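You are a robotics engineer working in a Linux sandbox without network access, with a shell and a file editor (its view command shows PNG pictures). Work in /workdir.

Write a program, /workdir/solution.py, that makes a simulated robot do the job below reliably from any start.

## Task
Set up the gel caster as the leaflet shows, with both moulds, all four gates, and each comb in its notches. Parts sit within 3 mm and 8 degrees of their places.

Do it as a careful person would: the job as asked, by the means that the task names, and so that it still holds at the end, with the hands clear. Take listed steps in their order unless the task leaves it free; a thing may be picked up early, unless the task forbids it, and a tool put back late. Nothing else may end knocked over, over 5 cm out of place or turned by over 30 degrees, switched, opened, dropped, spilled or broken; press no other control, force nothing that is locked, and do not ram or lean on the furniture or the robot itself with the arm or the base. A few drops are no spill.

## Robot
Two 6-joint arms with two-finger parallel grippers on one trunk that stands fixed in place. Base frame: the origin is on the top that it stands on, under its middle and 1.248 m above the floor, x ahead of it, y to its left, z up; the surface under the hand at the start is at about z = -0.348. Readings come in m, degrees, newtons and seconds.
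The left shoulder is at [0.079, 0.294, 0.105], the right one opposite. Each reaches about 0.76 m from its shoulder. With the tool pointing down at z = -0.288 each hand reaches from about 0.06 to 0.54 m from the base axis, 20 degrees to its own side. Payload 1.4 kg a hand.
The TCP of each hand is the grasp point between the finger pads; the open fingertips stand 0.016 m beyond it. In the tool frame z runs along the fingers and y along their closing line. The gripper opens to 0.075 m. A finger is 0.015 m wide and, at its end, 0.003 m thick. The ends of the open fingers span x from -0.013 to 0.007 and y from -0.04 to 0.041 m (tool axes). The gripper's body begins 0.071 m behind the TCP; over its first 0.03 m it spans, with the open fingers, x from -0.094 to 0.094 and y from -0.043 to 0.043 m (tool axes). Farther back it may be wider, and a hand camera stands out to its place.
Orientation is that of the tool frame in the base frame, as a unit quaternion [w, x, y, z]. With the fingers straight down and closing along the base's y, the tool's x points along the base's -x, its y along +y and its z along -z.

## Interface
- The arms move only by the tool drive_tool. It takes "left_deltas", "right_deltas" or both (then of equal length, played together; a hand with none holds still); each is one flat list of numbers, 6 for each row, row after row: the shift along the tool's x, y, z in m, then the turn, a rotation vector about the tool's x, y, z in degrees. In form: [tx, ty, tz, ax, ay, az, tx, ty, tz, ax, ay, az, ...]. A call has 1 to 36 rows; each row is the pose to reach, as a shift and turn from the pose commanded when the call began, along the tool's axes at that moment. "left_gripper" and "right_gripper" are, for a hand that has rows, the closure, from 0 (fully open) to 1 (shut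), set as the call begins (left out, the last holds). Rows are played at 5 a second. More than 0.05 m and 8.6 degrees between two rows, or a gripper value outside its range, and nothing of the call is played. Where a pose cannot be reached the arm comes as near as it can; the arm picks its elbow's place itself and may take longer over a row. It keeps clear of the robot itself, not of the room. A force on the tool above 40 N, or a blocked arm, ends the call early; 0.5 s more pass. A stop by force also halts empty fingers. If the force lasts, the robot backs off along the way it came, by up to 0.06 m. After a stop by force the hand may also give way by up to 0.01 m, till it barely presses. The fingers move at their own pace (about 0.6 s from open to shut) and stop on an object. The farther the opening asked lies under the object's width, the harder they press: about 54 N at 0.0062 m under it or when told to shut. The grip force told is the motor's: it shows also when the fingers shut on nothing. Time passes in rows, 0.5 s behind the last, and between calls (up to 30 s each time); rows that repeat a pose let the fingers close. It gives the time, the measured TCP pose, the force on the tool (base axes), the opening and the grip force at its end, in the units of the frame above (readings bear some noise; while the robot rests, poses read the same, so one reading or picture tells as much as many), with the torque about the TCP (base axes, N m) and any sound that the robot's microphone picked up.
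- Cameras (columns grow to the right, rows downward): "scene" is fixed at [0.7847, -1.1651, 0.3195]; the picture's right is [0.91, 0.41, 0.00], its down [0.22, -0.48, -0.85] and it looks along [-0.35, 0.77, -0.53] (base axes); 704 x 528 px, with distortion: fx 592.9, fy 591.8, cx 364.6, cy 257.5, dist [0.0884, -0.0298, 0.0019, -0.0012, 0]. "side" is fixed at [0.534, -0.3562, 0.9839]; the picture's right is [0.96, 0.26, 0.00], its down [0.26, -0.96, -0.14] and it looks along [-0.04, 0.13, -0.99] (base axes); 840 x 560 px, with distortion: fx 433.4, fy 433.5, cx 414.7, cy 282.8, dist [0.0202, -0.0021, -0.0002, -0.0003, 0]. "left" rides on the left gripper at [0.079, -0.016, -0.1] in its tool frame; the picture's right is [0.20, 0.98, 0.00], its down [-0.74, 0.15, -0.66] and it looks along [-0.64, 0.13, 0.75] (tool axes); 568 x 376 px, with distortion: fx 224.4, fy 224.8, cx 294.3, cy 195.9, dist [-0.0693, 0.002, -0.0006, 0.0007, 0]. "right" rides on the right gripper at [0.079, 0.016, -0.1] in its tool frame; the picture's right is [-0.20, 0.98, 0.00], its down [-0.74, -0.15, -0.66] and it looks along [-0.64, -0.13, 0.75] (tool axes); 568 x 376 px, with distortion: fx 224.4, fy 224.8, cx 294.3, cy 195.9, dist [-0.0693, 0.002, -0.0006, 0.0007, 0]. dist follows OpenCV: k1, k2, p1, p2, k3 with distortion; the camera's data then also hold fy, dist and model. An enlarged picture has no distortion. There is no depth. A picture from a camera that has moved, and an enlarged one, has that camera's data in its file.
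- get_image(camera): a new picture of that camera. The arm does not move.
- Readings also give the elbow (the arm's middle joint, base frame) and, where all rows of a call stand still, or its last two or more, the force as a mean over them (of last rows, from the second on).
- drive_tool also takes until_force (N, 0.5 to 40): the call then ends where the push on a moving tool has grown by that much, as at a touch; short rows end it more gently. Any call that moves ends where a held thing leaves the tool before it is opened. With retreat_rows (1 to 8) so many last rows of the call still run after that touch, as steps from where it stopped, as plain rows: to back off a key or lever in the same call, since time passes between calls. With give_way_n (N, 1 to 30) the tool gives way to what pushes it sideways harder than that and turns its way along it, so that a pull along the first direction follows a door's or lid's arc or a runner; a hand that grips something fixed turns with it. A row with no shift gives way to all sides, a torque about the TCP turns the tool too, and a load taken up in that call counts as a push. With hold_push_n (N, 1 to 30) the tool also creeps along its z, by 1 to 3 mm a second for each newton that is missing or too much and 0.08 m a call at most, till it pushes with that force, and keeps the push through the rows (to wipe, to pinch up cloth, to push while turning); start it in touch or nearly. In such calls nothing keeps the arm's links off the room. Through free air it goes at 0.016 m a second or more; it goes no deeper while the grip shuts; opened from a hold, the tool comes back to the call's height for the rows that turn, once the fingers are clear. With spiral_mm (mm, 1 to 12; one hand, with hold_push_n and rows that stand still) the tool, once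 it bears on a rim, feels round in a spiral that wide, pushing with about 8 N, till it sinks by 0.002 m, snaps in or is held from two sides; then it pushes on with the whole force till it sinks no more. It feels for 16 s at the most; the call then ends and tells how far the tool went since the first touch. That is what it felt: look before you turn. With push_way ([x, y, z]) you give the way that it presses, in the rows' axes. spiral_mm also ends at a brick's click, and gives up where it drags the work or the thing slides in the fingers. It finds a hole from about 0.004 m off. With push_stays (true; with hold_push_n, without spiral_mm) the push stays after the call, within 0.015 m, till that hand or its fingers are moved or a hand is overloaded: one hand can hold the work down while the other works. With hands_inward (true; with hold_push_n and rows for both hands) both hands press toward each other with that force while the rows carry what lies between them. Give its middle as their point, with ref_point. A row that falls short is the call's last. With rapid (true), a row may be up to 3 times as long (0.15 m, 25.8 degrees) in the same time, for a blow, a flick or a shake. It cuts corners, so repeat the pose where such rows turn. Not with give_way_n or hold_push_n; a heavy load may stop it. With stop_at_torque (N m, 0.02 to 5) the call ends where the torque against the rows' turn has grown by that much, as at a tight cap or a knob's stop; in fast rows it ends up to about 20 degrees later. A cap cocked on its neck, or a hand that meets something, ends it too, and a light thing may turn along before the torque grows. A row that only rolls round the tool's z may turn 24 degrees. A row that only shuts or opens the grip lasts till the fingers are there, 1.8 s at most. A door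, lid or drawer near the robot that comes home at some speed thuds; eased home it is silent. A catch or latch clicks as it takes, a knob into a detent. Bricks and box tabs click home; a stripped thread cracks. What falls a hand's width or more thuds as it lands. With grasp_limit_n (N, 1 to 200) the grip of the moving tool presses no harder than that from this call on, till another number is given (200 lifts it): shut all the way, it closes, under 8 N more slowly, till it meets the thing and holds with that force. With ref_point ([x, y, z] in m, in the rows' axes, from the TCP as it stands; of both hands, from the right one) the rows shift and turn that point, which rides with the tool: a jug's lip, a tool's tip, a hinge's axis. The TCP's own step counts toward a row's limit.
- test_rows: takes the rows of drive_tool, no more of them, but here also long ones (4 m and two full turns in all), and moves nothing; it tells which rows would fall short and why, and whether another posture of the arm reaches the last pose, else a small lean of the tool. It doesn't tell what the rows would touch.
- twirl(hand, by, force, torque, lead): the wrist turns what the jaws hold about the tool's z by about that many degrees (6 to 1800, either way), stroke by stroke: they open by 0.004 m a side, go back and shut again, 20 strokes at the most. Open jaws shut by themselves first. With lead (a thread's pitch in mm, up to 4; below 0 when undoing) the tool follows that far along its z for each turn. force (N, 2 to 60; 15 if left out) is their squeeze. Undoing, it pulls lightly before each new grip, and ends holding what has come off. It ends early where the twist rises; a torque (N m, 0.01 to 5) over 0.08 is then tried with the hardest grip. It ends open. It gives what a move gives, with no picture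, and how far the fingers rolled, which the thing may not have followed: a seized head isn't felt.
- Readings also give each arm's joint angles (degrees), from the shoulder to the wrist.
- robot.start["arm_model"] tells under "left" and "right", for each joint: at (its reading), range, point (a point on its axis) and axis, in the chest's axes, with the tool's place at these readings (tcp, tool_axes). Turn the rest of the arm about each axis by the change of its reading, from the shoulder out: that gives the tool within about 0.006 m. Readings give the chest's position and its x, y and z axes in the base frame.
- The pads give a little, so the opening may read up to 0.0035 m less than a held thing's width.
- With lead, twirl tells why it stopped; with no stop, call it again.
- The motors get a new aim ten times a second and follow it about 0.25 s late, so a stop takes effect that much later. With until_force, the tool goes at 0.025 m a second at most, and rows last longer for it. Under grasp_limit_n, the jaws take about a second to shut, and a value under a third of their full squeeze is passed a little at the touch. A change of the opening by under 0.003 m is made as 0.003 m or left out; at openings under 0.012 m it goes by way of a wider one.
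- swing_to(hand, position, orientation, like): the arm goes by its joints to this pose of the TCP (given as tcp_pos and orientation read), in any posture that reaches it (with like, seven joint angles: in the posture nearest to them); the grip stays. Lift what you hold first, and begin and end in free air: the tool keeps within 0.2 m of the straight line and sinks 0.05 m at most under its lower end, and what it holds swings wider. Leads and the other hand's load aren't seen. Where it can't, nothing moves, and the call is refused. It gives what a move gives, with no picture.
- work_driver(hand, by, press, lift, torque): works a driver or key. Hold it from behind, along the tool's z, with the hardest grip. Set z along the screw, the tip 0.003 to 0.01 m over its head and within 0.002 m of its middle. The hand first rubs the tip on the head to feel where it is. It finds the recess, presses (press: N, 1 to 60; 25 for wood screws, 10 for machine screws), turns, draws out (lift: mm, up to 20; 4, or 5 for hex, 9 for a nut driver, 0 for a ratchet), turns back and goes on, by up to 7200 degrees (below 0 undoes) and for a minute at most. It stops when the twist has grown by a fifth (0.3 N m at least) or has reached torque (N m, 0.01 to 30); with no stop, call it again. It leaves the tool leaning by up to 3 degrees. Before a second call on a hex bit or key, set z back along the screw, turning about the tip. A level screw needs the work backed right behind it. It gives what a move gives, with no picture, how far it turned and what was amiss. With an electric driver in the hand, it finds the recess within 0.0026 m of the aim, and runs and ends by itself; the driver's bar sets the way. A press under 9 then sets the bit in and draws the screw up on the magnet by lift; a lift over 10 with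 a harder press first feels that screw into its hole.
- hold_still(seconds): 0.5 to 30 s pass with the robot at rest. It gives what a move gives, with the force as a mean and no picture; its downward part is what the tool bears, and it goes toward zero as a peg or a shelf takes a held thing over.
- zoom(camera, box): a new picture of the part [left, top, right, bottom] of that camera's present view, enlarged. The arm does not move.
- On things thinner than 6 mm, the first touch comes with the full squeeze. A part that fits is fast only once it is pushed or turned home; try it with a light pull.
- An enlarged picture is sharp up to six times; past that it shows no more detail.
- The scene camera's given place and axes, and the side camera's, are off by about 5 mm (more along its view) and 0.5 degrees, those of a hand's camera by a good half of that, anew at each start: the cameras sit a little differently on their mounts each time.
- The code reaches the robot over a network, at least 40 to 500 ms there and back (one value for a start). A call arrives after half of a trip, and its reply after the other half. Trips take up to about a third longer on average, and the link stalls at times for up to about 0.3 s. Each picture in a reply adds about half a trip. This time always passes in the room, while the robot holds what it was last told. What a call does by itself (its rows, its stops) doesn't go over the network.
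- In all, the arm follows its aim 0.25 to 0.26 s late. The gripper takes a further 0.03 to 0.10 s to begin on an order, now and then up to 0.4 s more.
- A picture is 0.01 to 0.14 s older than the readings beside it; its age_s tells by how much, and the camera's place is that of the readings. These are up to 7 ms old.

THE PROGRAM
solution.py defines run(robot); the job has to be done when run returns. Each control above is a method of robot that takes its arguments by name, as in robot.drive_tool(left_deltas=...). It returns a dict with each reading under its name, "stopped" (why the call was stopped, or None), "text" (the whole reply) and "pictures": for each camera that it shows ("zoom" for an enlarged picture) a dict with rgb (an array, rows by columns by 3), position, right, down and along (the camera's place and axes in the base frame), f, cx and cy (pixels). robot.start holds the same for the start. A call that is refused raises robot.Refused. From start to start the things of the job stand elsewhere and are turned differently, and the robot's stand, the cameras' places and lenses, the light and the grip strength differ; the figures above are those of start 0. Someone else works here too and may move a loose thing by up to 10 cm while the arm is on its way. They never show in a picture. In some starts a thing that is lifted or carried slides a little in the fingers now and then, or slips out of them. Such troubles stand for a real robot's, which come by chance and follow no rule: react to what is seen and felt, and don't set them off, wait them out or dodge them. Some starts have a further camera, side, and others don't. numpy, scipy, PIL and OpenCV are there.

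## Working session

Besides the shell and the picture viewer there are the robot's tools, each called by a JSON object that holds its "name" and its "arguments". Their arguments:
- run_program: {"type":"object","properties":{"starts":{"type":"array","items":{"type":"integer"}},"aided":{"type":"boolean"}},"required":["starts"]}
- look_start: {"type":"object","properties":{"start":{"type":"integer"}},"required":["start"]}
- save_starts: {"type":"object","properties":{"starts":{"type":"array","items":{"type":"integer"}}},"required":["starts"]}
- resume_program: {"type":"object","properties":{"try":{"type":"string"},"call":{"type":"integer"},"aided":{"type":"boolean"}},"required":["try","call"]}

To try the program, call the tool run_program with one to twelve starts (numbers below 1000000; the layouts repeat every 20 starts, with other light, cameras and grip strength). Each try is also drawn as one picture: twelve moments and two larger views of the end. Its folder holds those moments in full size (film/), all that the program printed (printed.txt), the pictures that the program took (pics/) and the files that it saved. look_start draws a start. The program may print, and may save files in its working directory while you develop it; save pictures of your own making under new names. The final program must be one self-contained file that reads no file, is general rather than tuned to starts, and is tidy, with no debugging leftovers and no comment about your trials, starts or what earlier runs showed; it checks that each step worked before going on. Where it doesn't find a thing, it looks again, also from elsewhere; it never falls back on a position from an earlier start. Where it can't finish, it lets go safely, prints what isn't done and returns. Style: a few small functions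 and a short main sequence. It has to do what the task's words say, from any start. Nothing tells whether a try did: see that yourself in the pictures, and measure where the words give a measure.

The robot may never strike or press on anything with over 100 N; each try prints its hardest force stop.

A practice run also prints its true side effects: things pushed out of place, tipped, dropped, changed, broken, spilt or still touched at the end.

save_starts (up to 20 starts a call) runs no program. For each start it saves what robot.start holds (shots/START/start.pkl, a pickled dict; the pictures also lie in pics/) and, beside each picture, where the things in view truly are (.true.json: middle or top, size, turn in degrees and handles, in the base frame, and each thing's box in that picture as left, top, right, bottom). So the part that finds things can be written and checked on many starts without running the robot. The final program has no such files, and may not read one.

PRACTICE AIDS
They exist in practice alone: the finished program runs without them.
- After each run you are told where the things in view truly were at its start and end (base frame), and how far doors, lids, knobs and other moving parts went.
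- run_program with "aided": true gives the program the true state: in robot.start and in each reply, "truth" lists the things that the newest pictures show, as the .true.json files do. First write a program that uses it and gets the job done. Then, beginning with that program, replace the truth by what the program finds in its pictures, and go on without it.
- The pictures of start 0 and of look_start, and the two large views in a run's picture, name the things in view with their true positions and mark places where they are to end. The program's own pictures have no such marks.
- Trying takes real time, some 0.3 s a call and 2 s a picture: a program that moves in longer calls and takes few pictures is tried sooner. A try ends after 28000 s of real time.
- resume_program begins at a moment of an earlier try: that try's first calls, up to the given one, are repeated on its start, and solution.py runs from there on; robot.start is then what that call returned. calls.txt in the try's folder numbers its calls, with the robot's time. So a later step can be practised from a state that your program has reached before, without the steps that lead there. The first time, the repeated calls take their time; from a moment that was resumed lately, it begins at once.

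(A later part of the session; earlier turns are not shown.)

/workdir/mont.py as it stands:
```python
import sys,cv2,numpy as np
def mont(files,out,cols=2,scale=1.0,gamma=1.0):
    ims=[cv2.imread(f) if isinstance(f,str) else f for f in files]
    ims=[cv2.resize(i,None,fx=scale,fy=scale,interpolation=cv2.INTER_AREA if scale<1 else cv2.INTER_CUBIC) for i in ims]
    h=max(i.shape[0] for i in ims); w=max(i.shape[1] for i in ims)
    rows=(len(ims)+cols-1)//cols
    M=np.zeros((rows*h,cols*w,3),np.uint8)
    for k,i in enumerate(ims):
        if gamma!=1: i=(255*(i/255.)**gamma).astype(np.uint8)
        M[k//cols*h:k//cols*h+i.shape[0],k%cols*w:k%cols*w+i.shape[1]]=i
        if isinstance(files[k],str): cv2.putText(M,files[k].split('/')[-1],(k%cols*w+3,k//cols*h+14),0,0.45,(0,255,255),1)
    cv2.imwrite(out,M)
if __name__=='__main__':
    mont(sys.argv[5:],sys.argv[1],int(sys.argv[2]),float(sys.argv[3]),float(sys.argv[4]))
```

```bash
cd /workdir && cat dbg.py inj.py ed.py solution.py; ls runs | tail -30
```

```text
"""dev wrapper: logging, overlays, truth survey"""
import glob, json, time, pickle, os
import numpy as np, cv2
import main as m
from main import *
np.set_printoptions(formatter={'float':lambda v:'%.1f'%v},linewidth=200)
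NAMES={'gel mould':'mould','casting gate':'gate','fine comb':'fine comb','coarse comb':'coarse comb'}
S=dict(drives=[],looks=[],n=0,truth=[],calls=0,save=True)
def true_thing(t):
    kind=NAMES.get(t['name'])
    if kind is None: return None
    dz={'mould':-15,'gate':-17}.get(kind,-5.5)
    return Thing(kind,pose(t['centre'])@at(rz=t['yaw'])@at(z=dz))
def truth_survey(job):
    tr=job.robot.start['truth']; tr=tr['things'] if isinstance(tr,dict) else tr
    parts=[p for p in map(true_thing,tr) if p]
    ms=[p for p in parts if p.kind=='mould']; gs=[p for p in parts if p.kind=='gate']
    C=ms[0].pose.copy(); C[:3,3]=np.mean([p.pose[:3,3] for p in ms],0)
    if (inv(C)@gs[0].pose)[0,3]>0: C=C@at(rz=180)
    job.caster=Thing('caster',C); gr=Thing('gate rack',C@at(-320,10)); cr=Thing('comb rack',C@at(320,10))
    for p in parts:
        if p.kind=='gate': p.base=gr
        elif 'comb' in p.kind: p.base=cr
    job.things=[job.caster,gr,cr]+parts
def draw(view,groups,cover=(),scale=1.5):
    img=(255*(view.rgb[:,:,::-1]/255.)**0.7).astype(np.uint8); img=cv2.resize(img,None,fx=scale,fy=scale,interpolation=cv2.INTER_CUBIC)
    everything=[t for g in groups for t in g]+list(cover)
    for g,col in zip(groups,((0,0,255),(0,255,0),(255,128,0),(255,0,255))):
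        if not g: continue
        P,_=view.edges(g,[t for t in everything if t not in g])
        for u,v in view.project(P):
            x,y=int(round((u+.5)*scale-.5)),int(round((v+.5)*scale-.5)); img[y:y+2,x:x+2]=col
    return img
import builtins
def log(*a):
    with open('log.txt','a') as f: builtins.print(*a,file=f)
def say(*a): log(*a); builtins.print(*a)
class Spy:
    def __init__(s,robot): s.r=robot; s.start=robot.start; s.Refused=robot.Refused
    def __getattr__(s,name):
        f=getattr(s.r,name)
        def g(**kw):
            out=f(**kw); S['calls']+=1
            if out.get('truth'): S['truth']=out['truth']['things'] if isinstance(out['truth'],dict) else out['truth']
            if name=='drive_tool':
                h='left' if 'left_deltas' in kw else 'right'; d=np.reshape(kw[h+'_deltas'],(-1,6))
                extra=[l for l in out['text'].split('\n') if not l.startswith(('left_','right_','time_s','chest','truth')) and 'joints allow' not in l]
                log(f"   #{S['calls']} t{out['time_s']:.0f} {h[0]} rows {len(d)} d",d[-1]*[1e3,1e3,1e3,1,1,1],'F',np.array(out[h+'_contact_force']),'w %.1f g %.0f'%(out[h+'_grip_width']*1e3,out[h+'_grip_force']),out['stopped'] or '',' '.join(extra)[:300])
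                if out['stopped'] or extra: S['notes'].append(f"#{S['calls']} {str(out['stopped'] or ' '.join(extra))[:90]}")
            return out
        return g
def wrap(cls,name,before=None,after=None):
    f=getattr(cls,name)
    def g(*a,**k):
        if before: before(*a,**k)
        out=f(*a,**k)
        if after: after(out,*a,**k)
        return out
    setattr(cls,name,g)
def true_of(kind,P):
    tt=[(norm(p.pose[:3,3]-P[:3,3]),p,t) for t in S['truth'] for p in [true_thing(t)] if p and p.kind==kind]
    if not tt: return ''
    _,p,t=min(tt,key=lambda a:a[0]); T=p.pose if abs(gap(P,p.pose)[5])<90 else p.pose@at(rz=180)
    h={'gate':17,'mould':15}.get(kind,5.5)
    return f" true-est {gap(P@at(z=h),T@at(z=h))[[0,1,2,5]]} tilt {t['tilt']}"
def after_orient(score,hand,view,things,*a,**k):
    S['n']+=1
    log(f" L{S['n']} #{S['calls']} {hand.name[0]} {things[0].kind} sc {score:.2f} corr {np.r_[hand.shift[2]*1e3,Rotation.from_matrix(hand.turn).as_rotvec()[:2]/DEG]} base {twist(things[0].pose)[[0,1,5]]/UNITS[[0,1,5]]}"+(f" hand {gap(S['aim'][0].pose@S['aim'][1],hand.pose)}" if S.get('aim') else ''))
    S['scores'].append(score)
    pickle.dump(dict(jpg=cv2.imencode('.png',view.rgb)[1],f=view.f,centre=view.centre,cam=view.pose,hand=hand.name,pose=hand.pose,read=hand.read,eye=hand.eye,width=hand.width,held=hand.held and hand.held.kind,grip=getattr(hand,'grip',None),taken=getattr(hand,'taken',None),group=[(t.kind,t.pose) for t in things],truth=S['truth']),open(f"L{S['n']:03d}.pkl",'wb'))
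    cv2.imwrite(f"L{S['n']:03d}.jpg",draw(view,[things,[hand.load()] if hand.held else [],hand.fingers()]))
def after_inspect(score,hand,view,cover,*a,**k):
    P=hand.load().pose
    log(f"    held {score:.2f} {gap(goal(),P)} slid {gap(S['taken'],hand.grip)}")
    cv2.imwrite(f"L{S['n']:03d}.jpg",draw(view,[cover,[hand.load()],hand.fingers()]))
def true_base(kind,P):
    if 'world' not in S: return ''
    ts=[t for t in S['world'].things if t.kind==kind]
    g=min((gap(t.pose,P) for t in ts),key=lambda g:norm(g[:3]))
    if kind!='caster': g[5]=(g[5]+90)%180-90
    return str(g[[0,1,2,5]].round().astype(int))
def after_confirm(score,cam,things,guess,level):
    S['c']=S.get('c',0)+1
    line=f" C{S['c']} {cam.name} {things[0].kind} {score} sc {max(S['sc'][-2:]):.2f} vote {S['vote']:.2f} guess {true_base(things[0].kind,guess)} got {true_base(things[0].kind,things[0].pose) if score else ''}"+''.join(t.kind[0] for t in things[1:] if 'comb' in t.kind)
    (say if S.get('loud') else log)(line)
    cv2.imwrite(f"C{S['c']:02d}.jpg",draw(S['view'],[things],cam.cover(),1))
def install(truth=True):
    S.update(notes=[],scores=[],t0=time.time(),c0=time.process_time())
    wrap(m.Camera,'picture',after=lambda v,*a:S.update(view=v))
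    S['sc']=[]; wrap(m,'search',after=lambda o,*a:S['sc'].append(o[1])); wrap(m,'spot',after=lambda o,*a:S.update(vote=o[0][1])); wrap(m.View,'redness',after=lambda r,v,c,*a:log('    redness %.2f'%r,c.kind))
    wrap(m.Camera,'confirm',after=after_confirm)
    wrap(m.Job,'find_again',before=lambda job,hand,base:(log('FIND',base.kind),S['notes'].append(f"#{S['calls']} find {base.kind}")))
    wrap(m.Hand,'orient',after=after_orient); wrap(m.Hand,'inspect',after=after_inspect)
    wrap(m.Hand,'calibrate',after=lambda sc,h:h.calibrated or S['notes'].append('uncalibrated '+h.name))
    wrap(m.Job,'measure',after=lambda sc,job,hand,view,part,*a:log(f"    measure {sc:.2f} {gap(goal(),part.pose)}"))
    wrap(m.Job,'pick',before=lambda job,hand,part,grip,*a:(S.update(goal=(part.base,inv(part.base.pose)@part.pose),aim=(part,grip)),log('PICK',hand.name,part.kind,part.pose[:3,3]*1e3,'lean %.0f'%np.degrees(np.arcsin(grip[2,0])))))
    wrap(m.Job,'place',before=lambda job,hand,seat,*a:(S.update(goal=(job.caster,seat),taken=hand.taken,aim=None),log('PLACE',hand.name,seat[:3,3]*1e3)))
    wrap(m,'refine',after=lambda o,v,t,c,mo,sc:o[1]>sc and (log('    refined %.2f -> %.2f'%(sc,o[1])),S['notes'].append('refined %s %.2f>%.2f'%(t[0].kind,sc,o[1]))))
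    wrap(m.Job,'release',before=lambda job,hand,base,where:(log('RELEASE',base.kind,gap(where,hand.load().pose)),S.update(goal=(base,inv(base.pose)@where))))
    wrap(m.Job,'insert',after=lambda ok,job,hand,*a:ok or (log('JAM'),S['notes'].append(f"#{S['calls']} jam {hand.held.kind}")))
def goal(): return S['goal'][0].pose@S['goal'][1]
def go(robot,main=None):
    install()
    if 'truth' in robot.start:
        class W: pass
        w=W(); w.robot=robot
        try: truth_survey(w); S['world']=w
        except Exception as e: print('no world',e)
    try: (main or m.run)(Spy(robot))
    except Trouble as e:
        say('TROUBLE',type(e).__name__,e if not isinstance(e,Lost) else e.args[0].kind,'at call',S['calls'])
        for c in ('scene','left','right'): robot.get_image(camera=c)
    say('notes',S['notes'][:12])
    if S['scores']: say('looks',S['n'],'min score %.2f median %.2f'%(min(S['scores']),np.median(S['scores'])),'real %.0f cpu %.0f'%(time.time()-S['t0'],time.process_time()-S['c0']))
"""dev only: exercise the recovery paths by letting go on purpose"""
import os, dbg, main as m
from main import *
def go(robot):
    s=int(os.getcwd().split('start')[1])
    kind,when={200:('mould','travel'),201:('mould','seat'),203:('mould','lift'),205:('gate','seat'),207:('gate','lift'),210:('gate','stuck'),212:('gate','travel'),209:('comb','seat'),213:('comb','lift'),215:('gate','askew')}[s]
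    done=[]
    def drop(hand):
        done.append(1); part=hand.held; hand.held=None; hand.open(part.opening); hand.held=part; dbg.say('INJECT',kind,when,'call',dbg.S['calls']); raise Dropped('injected')
    place,insert=m.Job.place,m.Job.insert
    def p(job,hand,seat):
        if not done and kind in hand.held.kind:
            if when=='lift': drop(hand)
            if when=='travel':
                job.travel(hand,raised(hand.pose,70)); drop(hand)
            if when=='stuck': raise Trouble('injected: does not go in')
        return place(job,hand,seat)
    def i(job,hand,seat):
        if not done and kind in hand.held.kind and when in('seat','askew'):
            for _ in range(2):
                hand.ease(raised(job.caster.pose@seat@at(x=4*(when=='askew')),28.5 if when=='seat' else 21)@inv(hand.grip)); job.look(hand,job.caster)
            drop(hand)
        return insert(job,hand,seat)
    m.Job.place,m.Job.insert=p,i
    fill=m.Job.fill
    def f(job,stage):
        if done: raise Trouble('test over')
        if kind=='comb' and stage=='gate': return
        fill(job,stage)
    m.Job.fill=f
    dbg.go(robot)
class Ed:
    def __init__(s,f='main.py'): s.f=f; s.s=open(f).read()
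    def rep(s,a,b):
        assert s.s.count(a)==1,(s.s.count(a),a); s.s=s.s.replace(a,b)
    def cut(s,a,b,new):
        i=s.s.index(a); j=s.s.index(b,i) if b else len(s.s); s.s=s.s[:i]+new+s.s[j:]
    def save(s): compile(s.s,s.f,'exec'); open(s.f,'w').write(s.s)
import sys; sys.path.insert(0,'/workdir')
import inj
def run(robot): inj.go(robot)
019_start117
019_start118
019_start123
019_start124
019_start129
019_start131
019_start139
019_start23
020_start111
020_start114
020_start116
020_start124
020_start140
020_start141
020_start142
020_start143
020_start144
020_start145
020_start146
020_start147
021_start200
021_start201
021_start203
021_start205
021_start207
021_start209
021_start210
021_start212
021_start213
021_start215
```

```bash
cd /workdir/runs/021_start207 && grep -n -A70 INJECT log.txt | cut -c1-220 | head -110; ls
```

```text
114:INJECT gate lift call 105
115-RELEASE gate rack [-0.8 1.3 29.7 0.5 -0.0 -0.6]
116-   #106 t196 r rows 2 d [0.0 0.0 0.0 0.0 -0.0 -0.0] F [-1.3 0.8 -2.1] w 23.2 g 0  
117-   #107 t197 r rows 2 d [-0.1 0.0 -0.3 0.0 -0.0 -0.0] F [0.0 0.6 -0.9] w 23.2 g 0  
118-    refined 0.64 -> 0.78
119- L28 #108 r gate rack sc 0.78 corr [6.4 1.7 -5.4] base [334.9 -287.1 86.8]
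120-    measure 0.78 [-1.0 -0.3 1.2 -6.8 0.4 -0.2]
121-PICK right gate [400.8 -290.7 -332.1] lean -5
122-   #109 t204 r rows 2 d [0.0 0.0 0.0 0.0 -0.0 -0.0] F [0.0 0.6 -2.2] w 23.2 g 0  
123-   #110 t206 r rows 3 d [-11.2 2.4 -21.4 0.0 -0.0 -0.0] F [-0.1 0.3 -1.2] w 23.2 g 0  
124-   #111 t208 r rows 7 d [-11.0 -132.4 -13.0 0.2 24.7 -0.4] F [-1.3 0.0 2.0] w 23.2 g 0  
125- L29 #112 r gate rack sc 0.73 corr [2.9 2.4 -2.6] base [340.3 -279.0 86.3] hand [3.8 1.0 -54.5 -2.4 -0.9 -0.5]
126-   #113 t212 r rows 9 d [-6.9 -3.4 28.2 2.4 0.9 0.5] F [-0.4 0.2 2.4] w 23.2 g 0  
127- L30 #114 r gate rack sc 0.69 corr [2.8 2.6 -2.7] base [340.3 -278.9 86.4] hand [-1.6 4.3 -24.4 -0.8 0.0 -0.2]
128-   #115 t216 r rows 8 d [-0.6 -4.2 -1.8 0.8 -0.0 0.2] F [-0.9 -0.5 1.3] w 23.2 g 0  
129- L31 #116 r gate rack sc 0.69 corr [3.7 2.6 -2.9] base [340.8 -278.5 86.3] hand [-1.9 -0.6 -27.3 0.5 -0.0 -0.1]
130-   #117 t218 r rows 6 d [0.6 -0.5 27.3 -0.5 0.0 0.1] F [-0.7 0.8 1.8] w 23.2 g 0  
131- L32 #118 r gate rack sc 0.71 corr [3.4 2.8 -3.2] base [340.5 -279.3 86.2] hand [-0.3 -1.1 1.1 0.4 0.0 -0.1]
132-    measure 0.71 [0.6 -0.3 -0.4 -0.5 -0.3 -0.1]
133-   #119 t222 r rows 2 d [-0.0 -0.0 0.0 0.0 -0.0 -0.0] F [0.3 -0.5 6.6] w 4.3 g 33  
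134-   #120 t223 r rows 5 d [-1.1 1.4 -29.9 0.0 0.0 -0.0] F [-0.1 -0.6 -0.8] w 4.3 g 33  
135-PLACE right [-56.0 53.5 17.0]
136-   #121 t225 r rows 5 d [-1.5 2.2 -46.9 0.0 0.0 0.0] F [0.7 -0.3 -1.8] w 4.3 g 33  
137-   #122 t229 r rows 13 d [-259.5 121.4 14.2 -1.0 0.2 -6.1] F [-1.1 -2.3 1.1] w 4.3 g 34  
138-   #123 t230 r rows 3 d [2.7 3.5 19.0 -0.5 -0.1 0.3] F [-0.3 -1.5 2.7] w 4.3 g 33  
139- L33 #124 r caster sc 0.74 corr [-1.6 2.6 -1.2] base [354.4 35.3 86.4]
140-    held 0.75 [-1.0 -2.8 47.1 2.2 0.8 5.7] slid [0.2 0.0 0.3 -0.2 -0.0 0.0]
141-   #125 t235 r rows 9 d [-0.4 2.7 18.9 2.6 -0.9 5.5] F [-1.9 -1.1 1.0] w 4.3 g 33  
142- L34 #126 r caster sc 0.73 corr [-1.4 2.7 -1.1] base [354.5 34.7 86.3]
143-    held 0.74 [1.9 3.2 28.6 1.1 -0.7 0.4] slid [0.1 0.0 0.3 -0.2 0.1 0.1]
144-   #127 t239 r rows 8 d [1.5 -2.6 -0.1 1.2 0.7 0.3] F [0.4 -0.3 1.4] w 4.3 g 33  
145- L35 #128 r caster sc 0.73 corr [-1.4 2.6 -1.0] base [354.3 35.2 86.3]
146-    held 0.73 [0.6 -1.2 29.0 -0.4 -0.1 -0.1] slid [0.4 -0.0 0.1 -0.1 -0.1 0.1]
147-   #129 t242 r rows 8 d [0.6 1.0 0.5 -0.4 0.1 -0.0] F [-1.1 -1.2 1.1] w 4.3 g 33  
148- L36 #130 r caster sc 0.72 corr [-1.3 2.6 -1.0] base [354.8 34.8 86.2]
149-    held 0.75 [-0.6 1.3 28.2 0.3 0.2 -0.1] slid [0.4 -0.0 0.0 -0.1 -0.0 0.2]
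150-   #131 t246 r rows 8 d [-0.5 -1.1 -0.3 0.3 -0.2 -0.1] F [-0.7 0.2 1.9] w 4.3 g 33  
151- L37 #132 r caster sc 0.73 corr [-1.1 2.7 -1.1] base [354.8 34.7 86.2]
152-    held 0.73 [0.4 -0.0 28.9 -0.1 -0.2 0.0] slid [0.4 -0.0 0.0 -0.1 -0.0 0.2]
153-   #133 t248 r rows 4 d [0.5 -0.2 8.4 -0.1 0.1 0.0] F [-1.4 -0.4 2.0] w 4.3 g 33  
154- L38 #134 r caster sc 0.72 corr [-1.5 2.6 -1.0] base [354.7 35.0 86.2]
155-    held 0.72 [-0.2 0.4 20.8 -0.2 -0.2 -0.0] slid [0.2 0.0 0.5 -0.2 -0.1 0.1]
156-   #135 t251 r rows 4 d [0.1 -0.4 7.8 -0.1 0.1 0.0] F [-1.0 -0.2 1.9] w 4.3 g 33  
157- L39 #136 r caster sc 0.73 corr [-1.0 2.6 -1.0] base [354.4 35.3 86.2]
158-    held 0.73 [-0.0 -0.2 11.9 -0.2 -0.0 0.1] slid [0.1 -0.0 0.2 -0.2 0.1 0.2]
159-   #137 t253 r rows 4 d [0.2 -0.1 6.4 -0.1 0.0 0.0] F [-0.7 0.7 1.8] w 4.3 g 34  
160- L40 #138 r caster sc 0.73 corr [-1.0 2.7 -1.0] base [354.5 34.6 86.1]
161-    held 0.70 [0.7 -0.5 5.9 -0.2 -0.2 0.1] slid [0.3 -0.0 0.0 -0.1 0.0 0.3]
162-   #139 t256 r rows 4 d [0.7 0.1 8.4 -0.1 0.1 0.1] F [-1.9 -1.6 6.0] w 4.3 g 33  
163- L41 #140 r caster sc 0.74 corr [-0.7 2.7 -1.0] base [355.2 33.8 86.1]
164-    held 0.66 [-0.1 0.0 -0.5 0.3 0.1 0.2] slid [0.3 -0.1 -0.1 -0.1 -0.0 0.4]
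165-RELEASE caster [-0.1 0.0 -0.5 0.3 0.1 0.2]
166-   #141 t258 r rows 2 d [-0.0 0.0 0.0 0.0 0.0 -0.0] F [0.2 -0.8 1.0] w 23.4 g 0  
167-   #142 t261 r rows 6 d [-1.0 0.5 -32.3 -0.0 0.0 -0.0] F [0.7 1.0 -2.2] w 23.4 g 0  
168- L42 #143 r caster sc 0.74 corr [-2.1 2.5 -0.9] base [356.4 34.2 86.0]
169-    measure 0.73 [0.0 -0.0 0.1 -0.2 -0.6 0.1]
170-PICK right gate [275.1 -275.6 -331.1] lean -25
171-   #144 t265 r rows 2 d [-0.0 0.0 0.0 -0.0 -0.0 0.0] F [1.5 1.1 -2.1] w 23.4 g 0  
172-   #145 t266 r rows 3 d [-0.7 0.4 -20.7 -0.0 0.0 0.0] F [1.2 1.3 -2.4] w 23.4 g 0  
173-   #146 t270 r rows 12 d [261.3 9.0 -13.4 7.0 -20.0 -2.0] F [0.9 -0.2 1.3] w 23.4 g 0  
174-    refined 0.54 -> 0.73
175- L43 #147 r gate rack sc 0.73 corr [7.6 2.9 -3.1] base [331.9 -288.3 85.3] hand [-35.9 -13.9 -58.5 1.4 0.5 0.1]
176-   #148 t279 r rows 10 d [22.9 9.4 36.8 -1.4 -0.5 -0.1] F [1.0 -0.9 2.2] w 23.4 g 0  
177- L44 #149 r gate rack sc 0.69 corr [9.2 2.3 -3.0] base [333.0 -288.5 85.6] hand [-14.0 -2.9 -23.6 0.1 -0.4 -1.0]
178-   #150 t282 r rows 6 d [13.2 1.9 24.2 -0.1 0.4 1.0] F [0.9 0.2 0.2] w 23.4 g 0  
179-    refined 0.65 -> 0.71
180- L45 #151 r gate rack sc 0.71 corr [9.3 2.0 -3.2] base [333.8 -290.5 85.2] hand [-0.8 -2.9 -0.5 -0.9 0.8 0.5]
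181-    measure 0.73 [1.2 -0.9 -0.8 -2.1 -0.9 1.0]
182-   #152 t286 r rows 8 d [0.6 2.8 1.3 1.0 -0.9 -0.7] F [0.4 -0.3 1.0] w 23.4 g 0  
183- L46 #153 r gate rack sc 0.71 corr [9.0 1.9 -3.5] base [334.6 -290.6 85.3] hand [1.6 2.3 0.5 -0.1 0.2 0.3]
184-    measure 0.72 [1.5 -1.0 -1.1 -2.5 -0.8 1.0]
C01.jpg
C02.jpg
C03.jpg
C04.jpg
C05.jpg
C06.jpg
C07.jpg
C08.jpg
C09.jpg
C10.jpg
C11.jpg
C12.jpg
C13.jpg
C14.jpg
C15.jpg
L001.jpg
L001.pkl
L002.jpg
L002.pkl
L003.jpg
L003.pkl
L004.jpg
L004.pkl
L005.jpg
L005.pkl
L006.jpg
L006.pkl
L007.jpg
L007.pkl
L008.jpg
L008.pkl
L009.jpg
L009.pkl
L010.jpg
L010.pkl
L011.jpg
L011.pkl
L012.jpg
L012.pkl
L013.jpg
L013.pkl
L014.jpg
L014.pkl
L015.jpg
L015.pkl
L016.jpg
L016.pkl
L017.jpg
L017.pkl
L018.jpg
L018.pkl
L019.jpg
L019.pkl
L020.jpg
L020.pkl
L021.jpg
L021.pkl
L022.jpg
L022.pkl
L023.jpg
L023.pkl
L024.jpg
L024.pkl
L025.jpg
L025.pkl
L026.jpg
L026.pkl
L027.jpg
L027.pkl
L028.jpg
L028.pkl
L029.jpg
L029.pkl
L030.jpg
L030.pkl
L031.jpg
L031.pkl
L032.jpg
L032.pkl
L033.jpg
L033.pkl
L034.jpg
L034.pkl
L035.jpg
L035.pkl
L036.jpg
L036.pkl
L037.jpg
L037.pkl
L038.jpg
L038.pkl
L039.jpg
L039.pkl
L040.jpg
L040.pkl
L041.jpg
L041.pkl
L042.jpg
L042.pkl
L043.jpg
L043.pkl
L044.jpg
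L044.pkl
L045.jpg
L045.pkl
L046.jpg
L046.pkl
L047.jpg
L047.pkl
L048.jpg
L048.pkl
L049.jpg
L049.pkl
L050.jpg
L050.pkl
L051.jpg
L051.pkl
L052.jpg
L052.pkl
L053.jpg
L053.pkl
L054.jpg
L054.pkl
L055.jpg
L055.pkl
L056.jpg
L056.pkl
L057.jpg
L057.pkl
calls.txt
film
film.png
log.txt
pics
printed.txt
solution.py
```

```bash
cd /workdir/runs/021_start207 && sed -n 184,225p log.txt | cut -c1-200; cd /workdir && python3 mont.py v/a.png 2 0.8 1.0 runs/021_start207/L0{43,46,47,48,49,50}.jpg
```

```text
    measure 0.72 [1.5 -1.0 -1.1 -2.5 -0.8 1.0]
   #154 t289 r rows 8 d [-1.8 -2.2 -0.3 0.4 -0.0 -0.5] F [0.9 0.1 0.1] w 23.4 g 0  
 L47 #155 r gate rack sc 0.70 corr [9.4 1.6 -3.5] base [333.6 -288.3 85.8] hand [0.0 -0.9 -0.5 0.2 0.4 -0.2]
    measure 0.70 [2.0 -1.0 -1.5 -2.4 -1.1 1.1]
   #156 t292 r rows 2 d [0.0 0.0 -0.0 0.0 0.0 -0.0] F [0.2 -0.1 2.4] w 4.2 g 34  
   #157 t294 r rows 5 d [-11.7 -3.3 -27.4 0.0 0.0 -0.0] F [0.2 -1.2 -1.7] w 4.2 g 33  
PLACE right [56.0 -53.5 17.0]
   #158 t296 r rows 4 d [-17.3 -4.6 -40.6 -0.0 0.0 -0.0] F [-0.7 0.7 -3.5] w 4.2 g 34  
   #159 t300 r rows 17 d [-342.1 -124.7 158.9 -8.7 0.6 4.0] F [-2.3 -2.1 -0.1] w 4.2 g 33  
   #160 t302 r rows 3 d [7.3 -1.6 17.0 0.1 -0.0 0.5] F [-3.9 -3.0 1.1] w 4.2 g 33  
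 L48 #161 r caster sc 0.56 corr [9.4 1.6 -3.5] base [356.4 34.2 86.0]
FIND caster
   #162 t312 r rows 3 d [-6.1 1.1 -15.3 0.0 0.0 0.0] F [3.0 2.5 -3.5] w 4.2 g 33  
   #163 t318 r rows 21 d [22.1 72.6 -78.5 21.7 14.8 83.2] F [2.2 2.2 -2.4] w 4.2 g 33  
 C6 left caster True sc 0.70 vote 0.75 guess [-14 -23   1   0] got [ -1 -14   1   2]
PLACE right [56.0 -53.5 17.0]
   #169 t332 r rows 22 d [-76.8 56.1 66.1 -23.1 -14.0 -89.5] F [-2.0 -1.6 0.9] w 4.2 g 33  
   #170 t334 r rows 3 d [6.2 0.9 19.5 -0.8 -0.7 -1.2] F [-3.0 -2.2 2.1] w 4.2 g 33  
 L49 #171 r caster sc 0.55 corr [9.4 1.6 -3.5] base [367.2 39.0 92.5]
FIND caster
   #172 t345 r rows 3 d [-6.0 1.1 -14.5 -0.0 -0.0 0.0] F [2.5 2.4 -3.6] w 4.2 g 33  
   #173 t351 r rows 22 d [19.7 84.6 -78.8 23.4 14.6 90.1] F [0.6 0.6 -0.9] w 4.2 g 33  
 C7 left caster True sc 0.69 vote 0.74 guess [  2 -15   1   0] got [  0 -14   1   3]
PLACE right [56.0 -53.5 17.0]
   #179 t365 r rows 22 d [-80.1 55.6 66.7 -22.4 -14.8 -89.0] F [-3.1 -2.5 1.2] w 4.2 g 34  
   #180 t367 r rows 3 d [7.9 5.1 20.1 -1.1 -0.3 -0.7] F [-1.5 -1.4 1.4] w 4.2 g 33  
 L50 #181 r caster sc 0.55 corr [9.4 1.6 -3.5] base [367.0 40.4 92.5]
FIND caster
   #182 t378 r rows 3 d [-6.5 1.2 -15.9 0.0 0.0 0.0] F [3.4 2.9 -2.7] w 4.2 g 33  
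   #183 t383 r rows 22 d [18.8 80.8 -77.1 23.2 14.2 89.6] F [1.8 1.3 -1.8] w 4.2 g 33  
 C8 left caster True sc 0.68 vote 0.72 guess [  2 -15   1   0] got [  0 -14   1   3]
PLACE right [56.0 -53.5 17.0]
   #189 t398 r rows 22 d [-78.0 49.9 66.9 -21.9 -14.6 -88.7] F [-3.3 -3.7 2.0] w 4.2 g 34  
   #190 t399 r rows 3 d [8.3 4.3 18.9 -1.3 -0.5 -0.8] F [-1.4 -2.5 2.3] w 4.2 g 34  
 L51 #191 r caster sc 0.55 corr [9.4 1.6 -3.5] base [367.5 40.2 92.5]
FIND caster
   #192 t410 r rows 3 d [-6.2 1.1 -15.0 0.0 0.0 -0.0] F [2.4 3.2 -2.6] w 4.2 g 33  
   #193 t416 r rows 22 d [18.2 81.5 -78.0 23.4 14.6 90.0] F [2.3 2.2 -2.4] w 4.2 g 33  
 C9 left caster True sc 0.70 vote 0.73 guess [  2 -15   1   0] got [  0 -14   1   3]
PLACE right [56.0 -53.5 17.0]
   #199 t431 r rows 22 d [-77.6 53.2 66.7 -22.3 -14.8 -89.2] F [-2.8 -2.3 1.6] w 4.2 g 33  
   #200 t432 r rows 3 d [8.7 2.5 18.4 -1.1 -0.3 -0.6] F [-1.8 -2.2 1.7] w 4.2 g 34  
```

View /workdir/v/a.png

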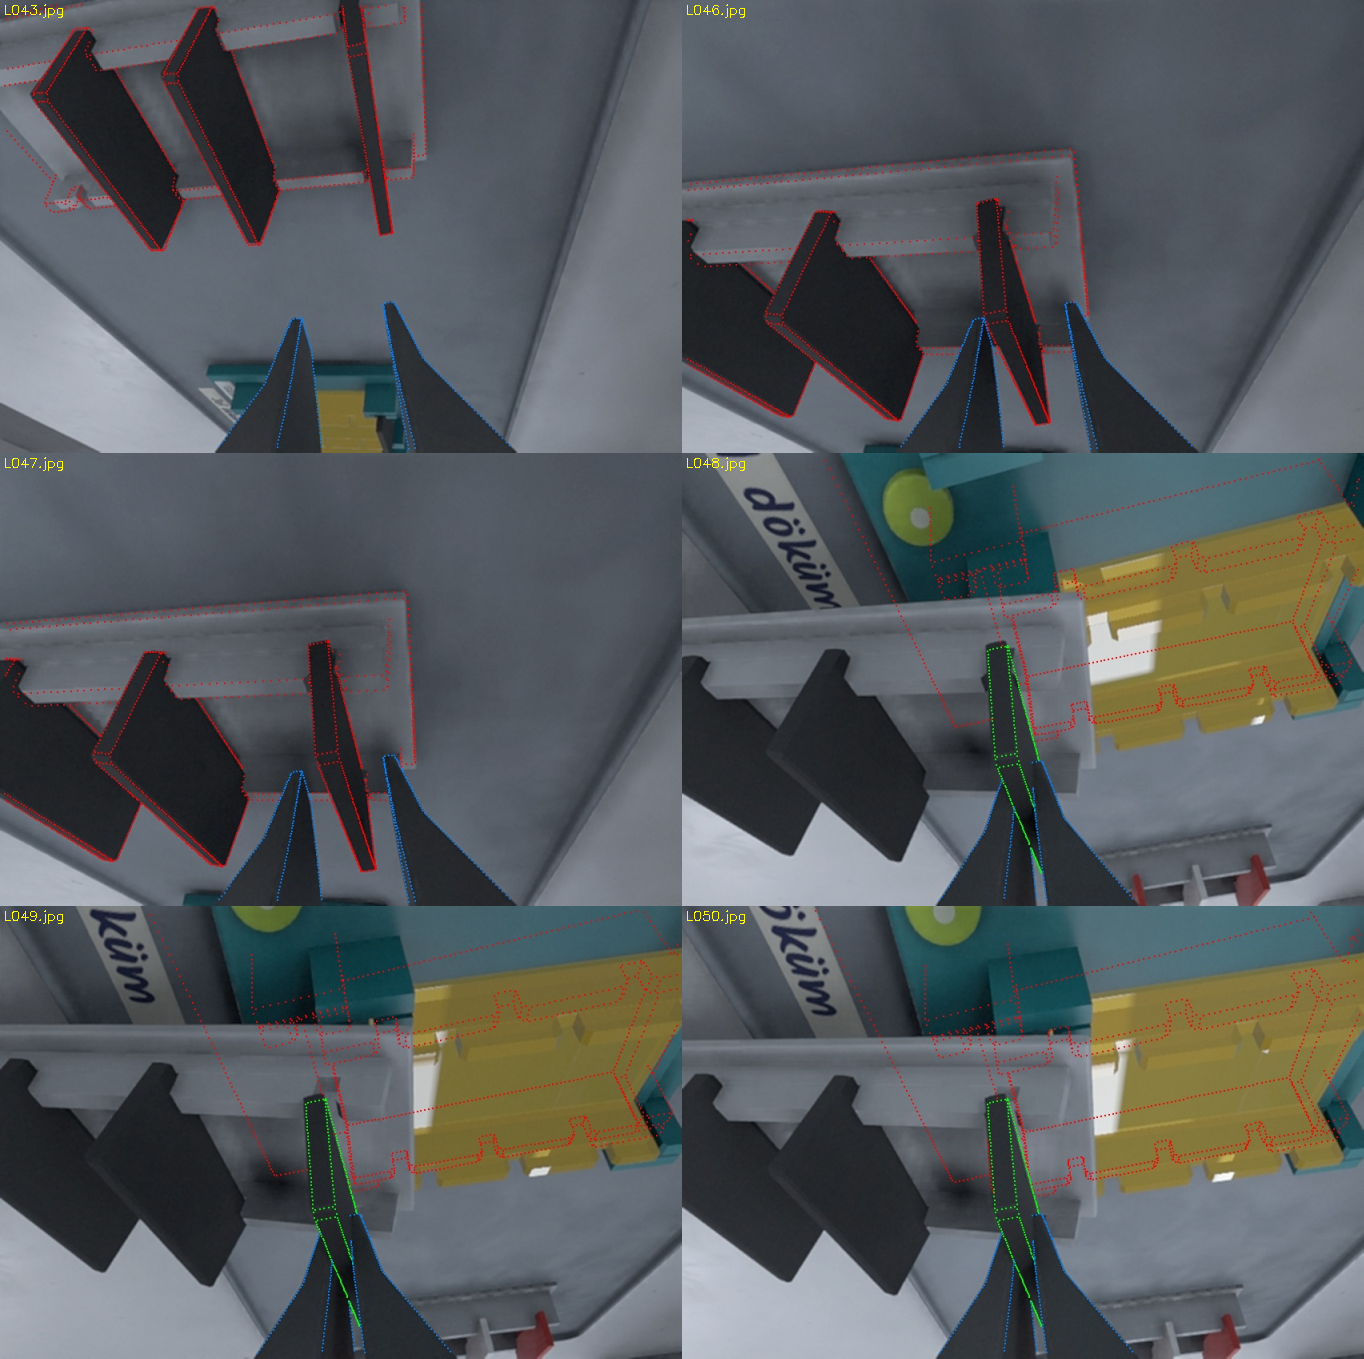

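```bash
cd /workdir/runs && for d in 019_* 020_*; do echo "$d refined: $(grep -c refined $d/log.txt)  $(grep -i -h 'holder\|rack' $d/printed.txt | head -3 | cut -c1-150)"; done; grep -h -B1 -A1 refined 020_*/log.txt | cut -c1-170 | head -60
```

```text
019_start111 refined: 0  notes ['#155 find gate rack', '#166 find gate rack', '#178 find gate rack', '#190 find gate rack', '#202 find gate rack', '#214 find gate rack', '#226
019_start113 refined: 0  
019_start114 refined: 0  
019_start116 refined: 0  
019_start117 refined: 0  
019_start118 refined: 0  
019_start123 refined: 0  
019_start124 refined: 0  
019_start129 refined: 0  
019_start131 refined: 0  
019_start139 refined: 0  
019_start23 refined: 0  
020_start111 refined: 0  
020_start114 refined: 0  
020_start116 refined: 0  
020_start124 refined: 0  
020_start140 refined: 3  notes ['refined gate rack 0.66>0.77', 'refined caster 0.65>0.74']
020_start141 refined: 2  
020_start142 refined: 0  
020_start143 refined: 0  
020_start144 refined: 4  
020_start145 refined: 0  
020_start146 refined: 0  
020_start147 refined: 0  
   #130 t193 r rows 9 d [13.8 -14.1 31.4 -1.4 -0.2 -0.6] F [0.7 -0.1 1.8] w 22.3 g 0  
    refined 0.66 -> 0.77
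 L38 #131 r gate rack sc 0.77 corr [3.5 1.2 -3.5] base [344.8 -277.6 94.3] hand [-3.6 -15.3 -26.1 -9.5 0.4 1.0]
--
   #297 t441 l rows 5 d [1.4 -0.8 9.5 -0.0 0.0 -0.0] F [-3.1 1.1 14.7] w 4.3 g 32  
    refined 0.65 -> 0.74
 L103 #298 l caster sc 0.74 corr [0.8 1.6 3.2] base [350.6 26.2 90.9]
--
   #333 t494 l rows 21 d [218.8 27.0 -377.3 -3.6 4.1 -89.2] F [-0.6 -0.2 -0.2] w 22.4 g 0  
notes ['refined gate rack 0.66>0.77', 'refined caster 0.65>0.74']
looks 116 min score 0.66 median 0.75 real 960 cpu 113
--
   #284 t490 l rows 4 d [0.4 -0.1 6.9 0.2 -0.1 0.1] F [-2.5 1.6 9.7] w 4.3 g 32  
    refined 0.68 -> 0.75
 L99 #285 l caster sc 0.75 corr [1.4 -1.7 -0.4] base [350.9 34.7 86.6]
--
   #352 t607 l rows 22 d [237.7 -18.2 -363.1 -3.9 4.0 -92.6] F [-1.2 -0.8 -1.1] w 22.4 g 0  
notes ['refined caster 0.68>0.75']
looks 125 min score 0.69 median 0.75 real 1099 cpu 112
--
   #289 t447 r rows 4 d [1.2 -0.6 8.1 -0.1 0.0 0.1] F [0.9 1.3 10.6] w 4.2 g 36  
    refined 0.66 -> 0.73
 L98 #290 r caster sc 0.73 corr [6.5 3.1 -2.7] base [301.2 -100.3 -90.3]
--
   #302 t466 r rows 6 d [6.2 -1.7 24.9 -0.0 0.2 0.2] F [0.1 0.1 1.0] w 22.4 g 0  
    refined 0.67 -> 0.73
 L103 #303 r caster sc 0.73 corr [6.8 1.8 -3.0] base [297.7 -96.7 -89.9] hand [0.3 -0.4 -1.5 -0.3 0.2 -0.3]
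--
   #317 t489 r rows 4 d [1.4 -0.3 8.1 0.0 -0.1 -0.1] F [0.2 0.1 8.9] w 4.2 g 36  
    refined 0.67 -> 0.74
 L109 #318 r caster sc 0.74 corr [6.8 2.6 -2.8] base [300.8 -99.5 -89.8]
--
   #379 t582 r rows 22 d [262.5 -15.1 -62.4 3.2 2.7 90.1] F [-1.8 0.7 -1.2] w 22.4 g 0  
notes ['refined caster 0.66>0.73', 'refined caster 0.67>0.73', 'refined caster 0.67>0.74']
looks 132 min score 0.68 median 0.73 real 1096 cpu 134
```

```bash
cd /workdir/runs/021_start213 && grep -n -A45 INJECT log.txt | cut -c1-200; cat ../../t11.py | head -40
```

```text
115:INJECT comb lift call 105
116-RELEASE comb rack [-0.9 3.4 27.6 0.1 -0.0 -0.0]
117-   #106 t160 l rows 2 d [0.0 0.0 0.0 0.0 -0.0 0.0] F [0.4 0.1 -1.2] w 23.2 g 0  
118-   #107 t161 l rows 2 d [-0.1 -0.1 -2.4 0.0 -0.0 0.0] F [0.0 0.3 -1.6] w 23.2 g 0  
119-    refined 0.65 -> 0.69
120- L29 #108 l comb rack sc 0.69 corr [0.2 -1.8 -2.1] base [339.3 362.5 90.3]
121-    measure 0.55 [-0.4 -1.2 0.1 -6.7 -0.0 0.3]
122-   #109 t164 l rows 3 d [-0.9 -0.6 -17.1 -0.0 0.0 0.0] F [-0.8 0.4 -2.3] w 23.2 g 0  
123-   #110 t166 l rows 3 d [-0.7 0.6 -7.5 -6.3 0.1 0.1] F [0.4 -0.9 -1.9] w 23.2 g 0  
124- L30 #111 l comb rack sc 0.70 corr [1.1 -1.8 -2.2] base [339.3 362.3 90.4]
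125-    measure 0.58 [0.8 3.5 3.4 -9.1 -6.2 0.6]
126-PICK left coarse comb [313.7 362.9 -317.1] lean -5
127-   #112 t170 l rows 2 d [0.0 -0.0 0.0 0.0 -0.0 -0.0] F [0.3 0.2 -2.3] w 23.2 g 0  
128-   #113 t171 l rows 3 d [-2.7 -3.5 -1.7 -3.3 5.4 0.0] F [0.4 0.8 1.5] w 23.2 g 0  
129- L31 #114 l comb rack sc 0.70 corr [1.4 -1.9 -2.1] base [338.7 360.8 90.3] hand [1.2 11.6 -55.3 -0.2 -0.8 0.0]
130-    redness 0.87 coarse comb
131-   #115 t175 l rows 9 d [-1.4 -6.5 29.8 0.2 0.8 -0.0] F [-0.1 0.4 1.5] w 23.2 g 0  
132-    refined 0.66 -> 0.71
133- L32 #116 l comb rack sc 0.71 corr [0.6 -2.0 -2.5] base [337.3 361.5 90.2] hand [0.6 10.3 -23.9 5.9 -0.0 -1.5]
134-   #117 t179 l rows 9 d [0.1 -3.7 -0.7 -5.9 0.0 1.5] F [0.9 -0.2 1.3] w 23.2 g 0  
135- L33 #118 l comb rack sc 0.70 corr [1.3 -1.9 -2.1] base [336.5 361.9 90.6] hand [0.9 8.7 -25.3 0.3 -0.0 0.3]
136-   #119 t182 l rows 6 d [-1.9 -7.6 25.6 -0.3 0.0 -0.3] F [0.2 -0.1 1.7] w 23.2 g 0  
137-    refined 0.65 -> 0.70
138- L34 #120 l comb rack sc 0.70 corr [0.8 -1.8 -2.5] base [335.8 363.3 90.7] hand [1.1 2.1 0.9 7.2 -0.1 1.6]
139-    measure 0.60 [-0.8 -5.1 -12.6 -13.9 -17.0 3.7]
140-   #121 t186 l rows 11 d [-6.9 0.6 14.0 -7.5 16.9 -2.9] F [-11.5 -12.7 24.9] w 23.2 g 0  
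141-    refined 0.59 -> 0.69
142- L35 #122 l comb rack sc 0.69 corr [1.9 -1.4 -0.6] base [341.8 364.0 90.9] hand [10.3 2.7 -10.2 5.8 5.1 2.8]
143-    measure 0.63 [0.6 -13.8 -15.9 -21.0 3.1 1.5]
144-   #123 t190 l rows 14 d [-3.2 4.2 16.8 -7.1 -24.8 -2.4] F [-5.3 -3.5 7.1] w 23.2 g 0 stopped in row 5 (left hand): the force on the tool passed its limit at 49 N (the readings are from after the 
145-    refined 0.65 -> 0.71
146- L36 #124 l comb rack sc 0.71 corr [1.9 -1.6 -0.3] base [344.1 366.2 90.8] hand [-0.8 -1.5 -17.7 6.7 18.4 1.3]
147-    measure 0.65 [-4.0 -12.2 -20.3 -23.6 10.9 0.9]
148-   #125 t193 l rows 14 d [-7.7 0.1 20.2 -7.1 -26.0 -1.6] F [-3.8 -0.9 6.3] w 22.8 g 0 stopped in row 8 (left hand): the force on the tool passed its limit at 50 N (the readings are from after the 
149-    refined 0.59 -> 0.63
150- L37 #126 l comb rack sc 0.63 corr [4.5 -1.7 -0.4] base [345.4 366.3 91.2] hand [5.9 0.4 -21.4 0.1 6.3 0.0]
151-    measure 0.53 [-3.3 -12.4 -20.3 -22.4 10.9 0.7]
152-   #127 t197 l rows 2 d [-0.0 0.0 0.0 0.0 0.0 -0.0] F [-1.2 -0.3 0.6] w 0.0 g 0  stops so far: 2, the hardest at 50 N
153-   #128 t198 l rows 2 d [0.0 0.0 0.0 0.0 0.0 -0.0] F [0.5 -0.7 2.8] w 22.8 g 0  stops so far: 2, the hardest at 50 N
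154-FIND comb rack
155-   #129 t200 l rows 5 d [-1.3 24.4 -39.7 -0.0 0.0 0.0] F [-1.1 -1.7 -2.1] w 23.2 g 0  stops so far: 2, the hardest at 50 N
156-   #130 t205 l rows 22 d [-16.1 68.0 -59.4 18.5 23.3 -86.5] F [-0.6 0.2 -0.9] w 23.2 g 0  stops so far: 2, the hardest at 50 N
157-    refined 0.54 -> 0.65
158-    redness 2.90 coarse comb
159-    redness 0.88 fine comb
160-    redness 2.39 coarse comb
import glob,pickle,sys,dbg
from main import *
def load(f):
    d=pickle.load(open(f,'rb')); v=View.__new__(View)
    v.rgb=cv2.imdecode(d['jpg'],1); v.f=d['f']; v.centre=d['centre']; v.pose=d['cam']; v.size=np.array(v.rgb.shape[1::-1])
    v.tone=cv2.GaussianBlur(10*np.sqrt(v.rgb.astype(np.float32)+4),(0,0),0.8); d['view']=v
    d['fingers']=[Thing('finger'+s,d['pose']@at(y=k*d['width']/2)) for s,k in(('+',1),('-',-1))]
    d['grp']=[Thing(k,T) for k,T in d['group']]
    return d
def err(d,P):
    tt=[(norm(p.pose[:3,3]-P[:3,3]),p,t) for t in d['truth'] for p in [dbg.true_thing(t)] if p and p.kind==d['held']]
    _,p,t=min(tt,key=lambda a:a[0]); T=p.pose if abs(gap(P,p.pose)[5])<90 else p.pose@at(rz=180)
    h=17 if d['held']=='gate' else 15 if d['held']=='mould' else 5.5
    return np.r_[gap(P@at(z=h),T@at(z=h))[:3],t['tilt']-np.degrees(np.arccos(min(1,P[2,2])))]
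if __name__=='__main__':
  for run in sys.argv[1:]:
    last=None; acc=[]
    def flush():
        if acc:
            a=np.array(acc); print(last[0],last[1],len(a),'prior',a[:,:4].mean(0),'fit',a[:,4:8].mean(0),'sd',a[:,4:8].std(0),'slid',a[:,8:14].mean(0),'sc %.2f'%a[:,14].mean())
    for f in sorted(glob.glob(f'runs/{run}/L*.pkl')):
        d=pickle.load(open(f,'rb'))
        if not d['held'] or d['group'][0][0]!='caster': flush(); acc=[]; continue
        P=d['pose']@d['taken']
        if (inv(d['group'][0][1])@P)[2,3]/MM<{'mould':14,'gate':17}.get(d['held'],36)+24: continue
        d=load(f); last=(f[-8:-4],d['held'])
        mo,sc=fit(d['view'],[Thing(d['held'],P)],d['fingers']+d['grp'],d['pose'],(3,0.3,3,0.4,4,0.4))
        acc.append(np.r_[err(d,P),err(d,mo@P),gap(P,mo@P),sc])
```

```bash
cd /workdir && python3 mont.py v/a.png 2 0.8 1.0 runs/021_start213/L0{29,30,31,33,34,35}.jpg
```

```text
(no output)
```

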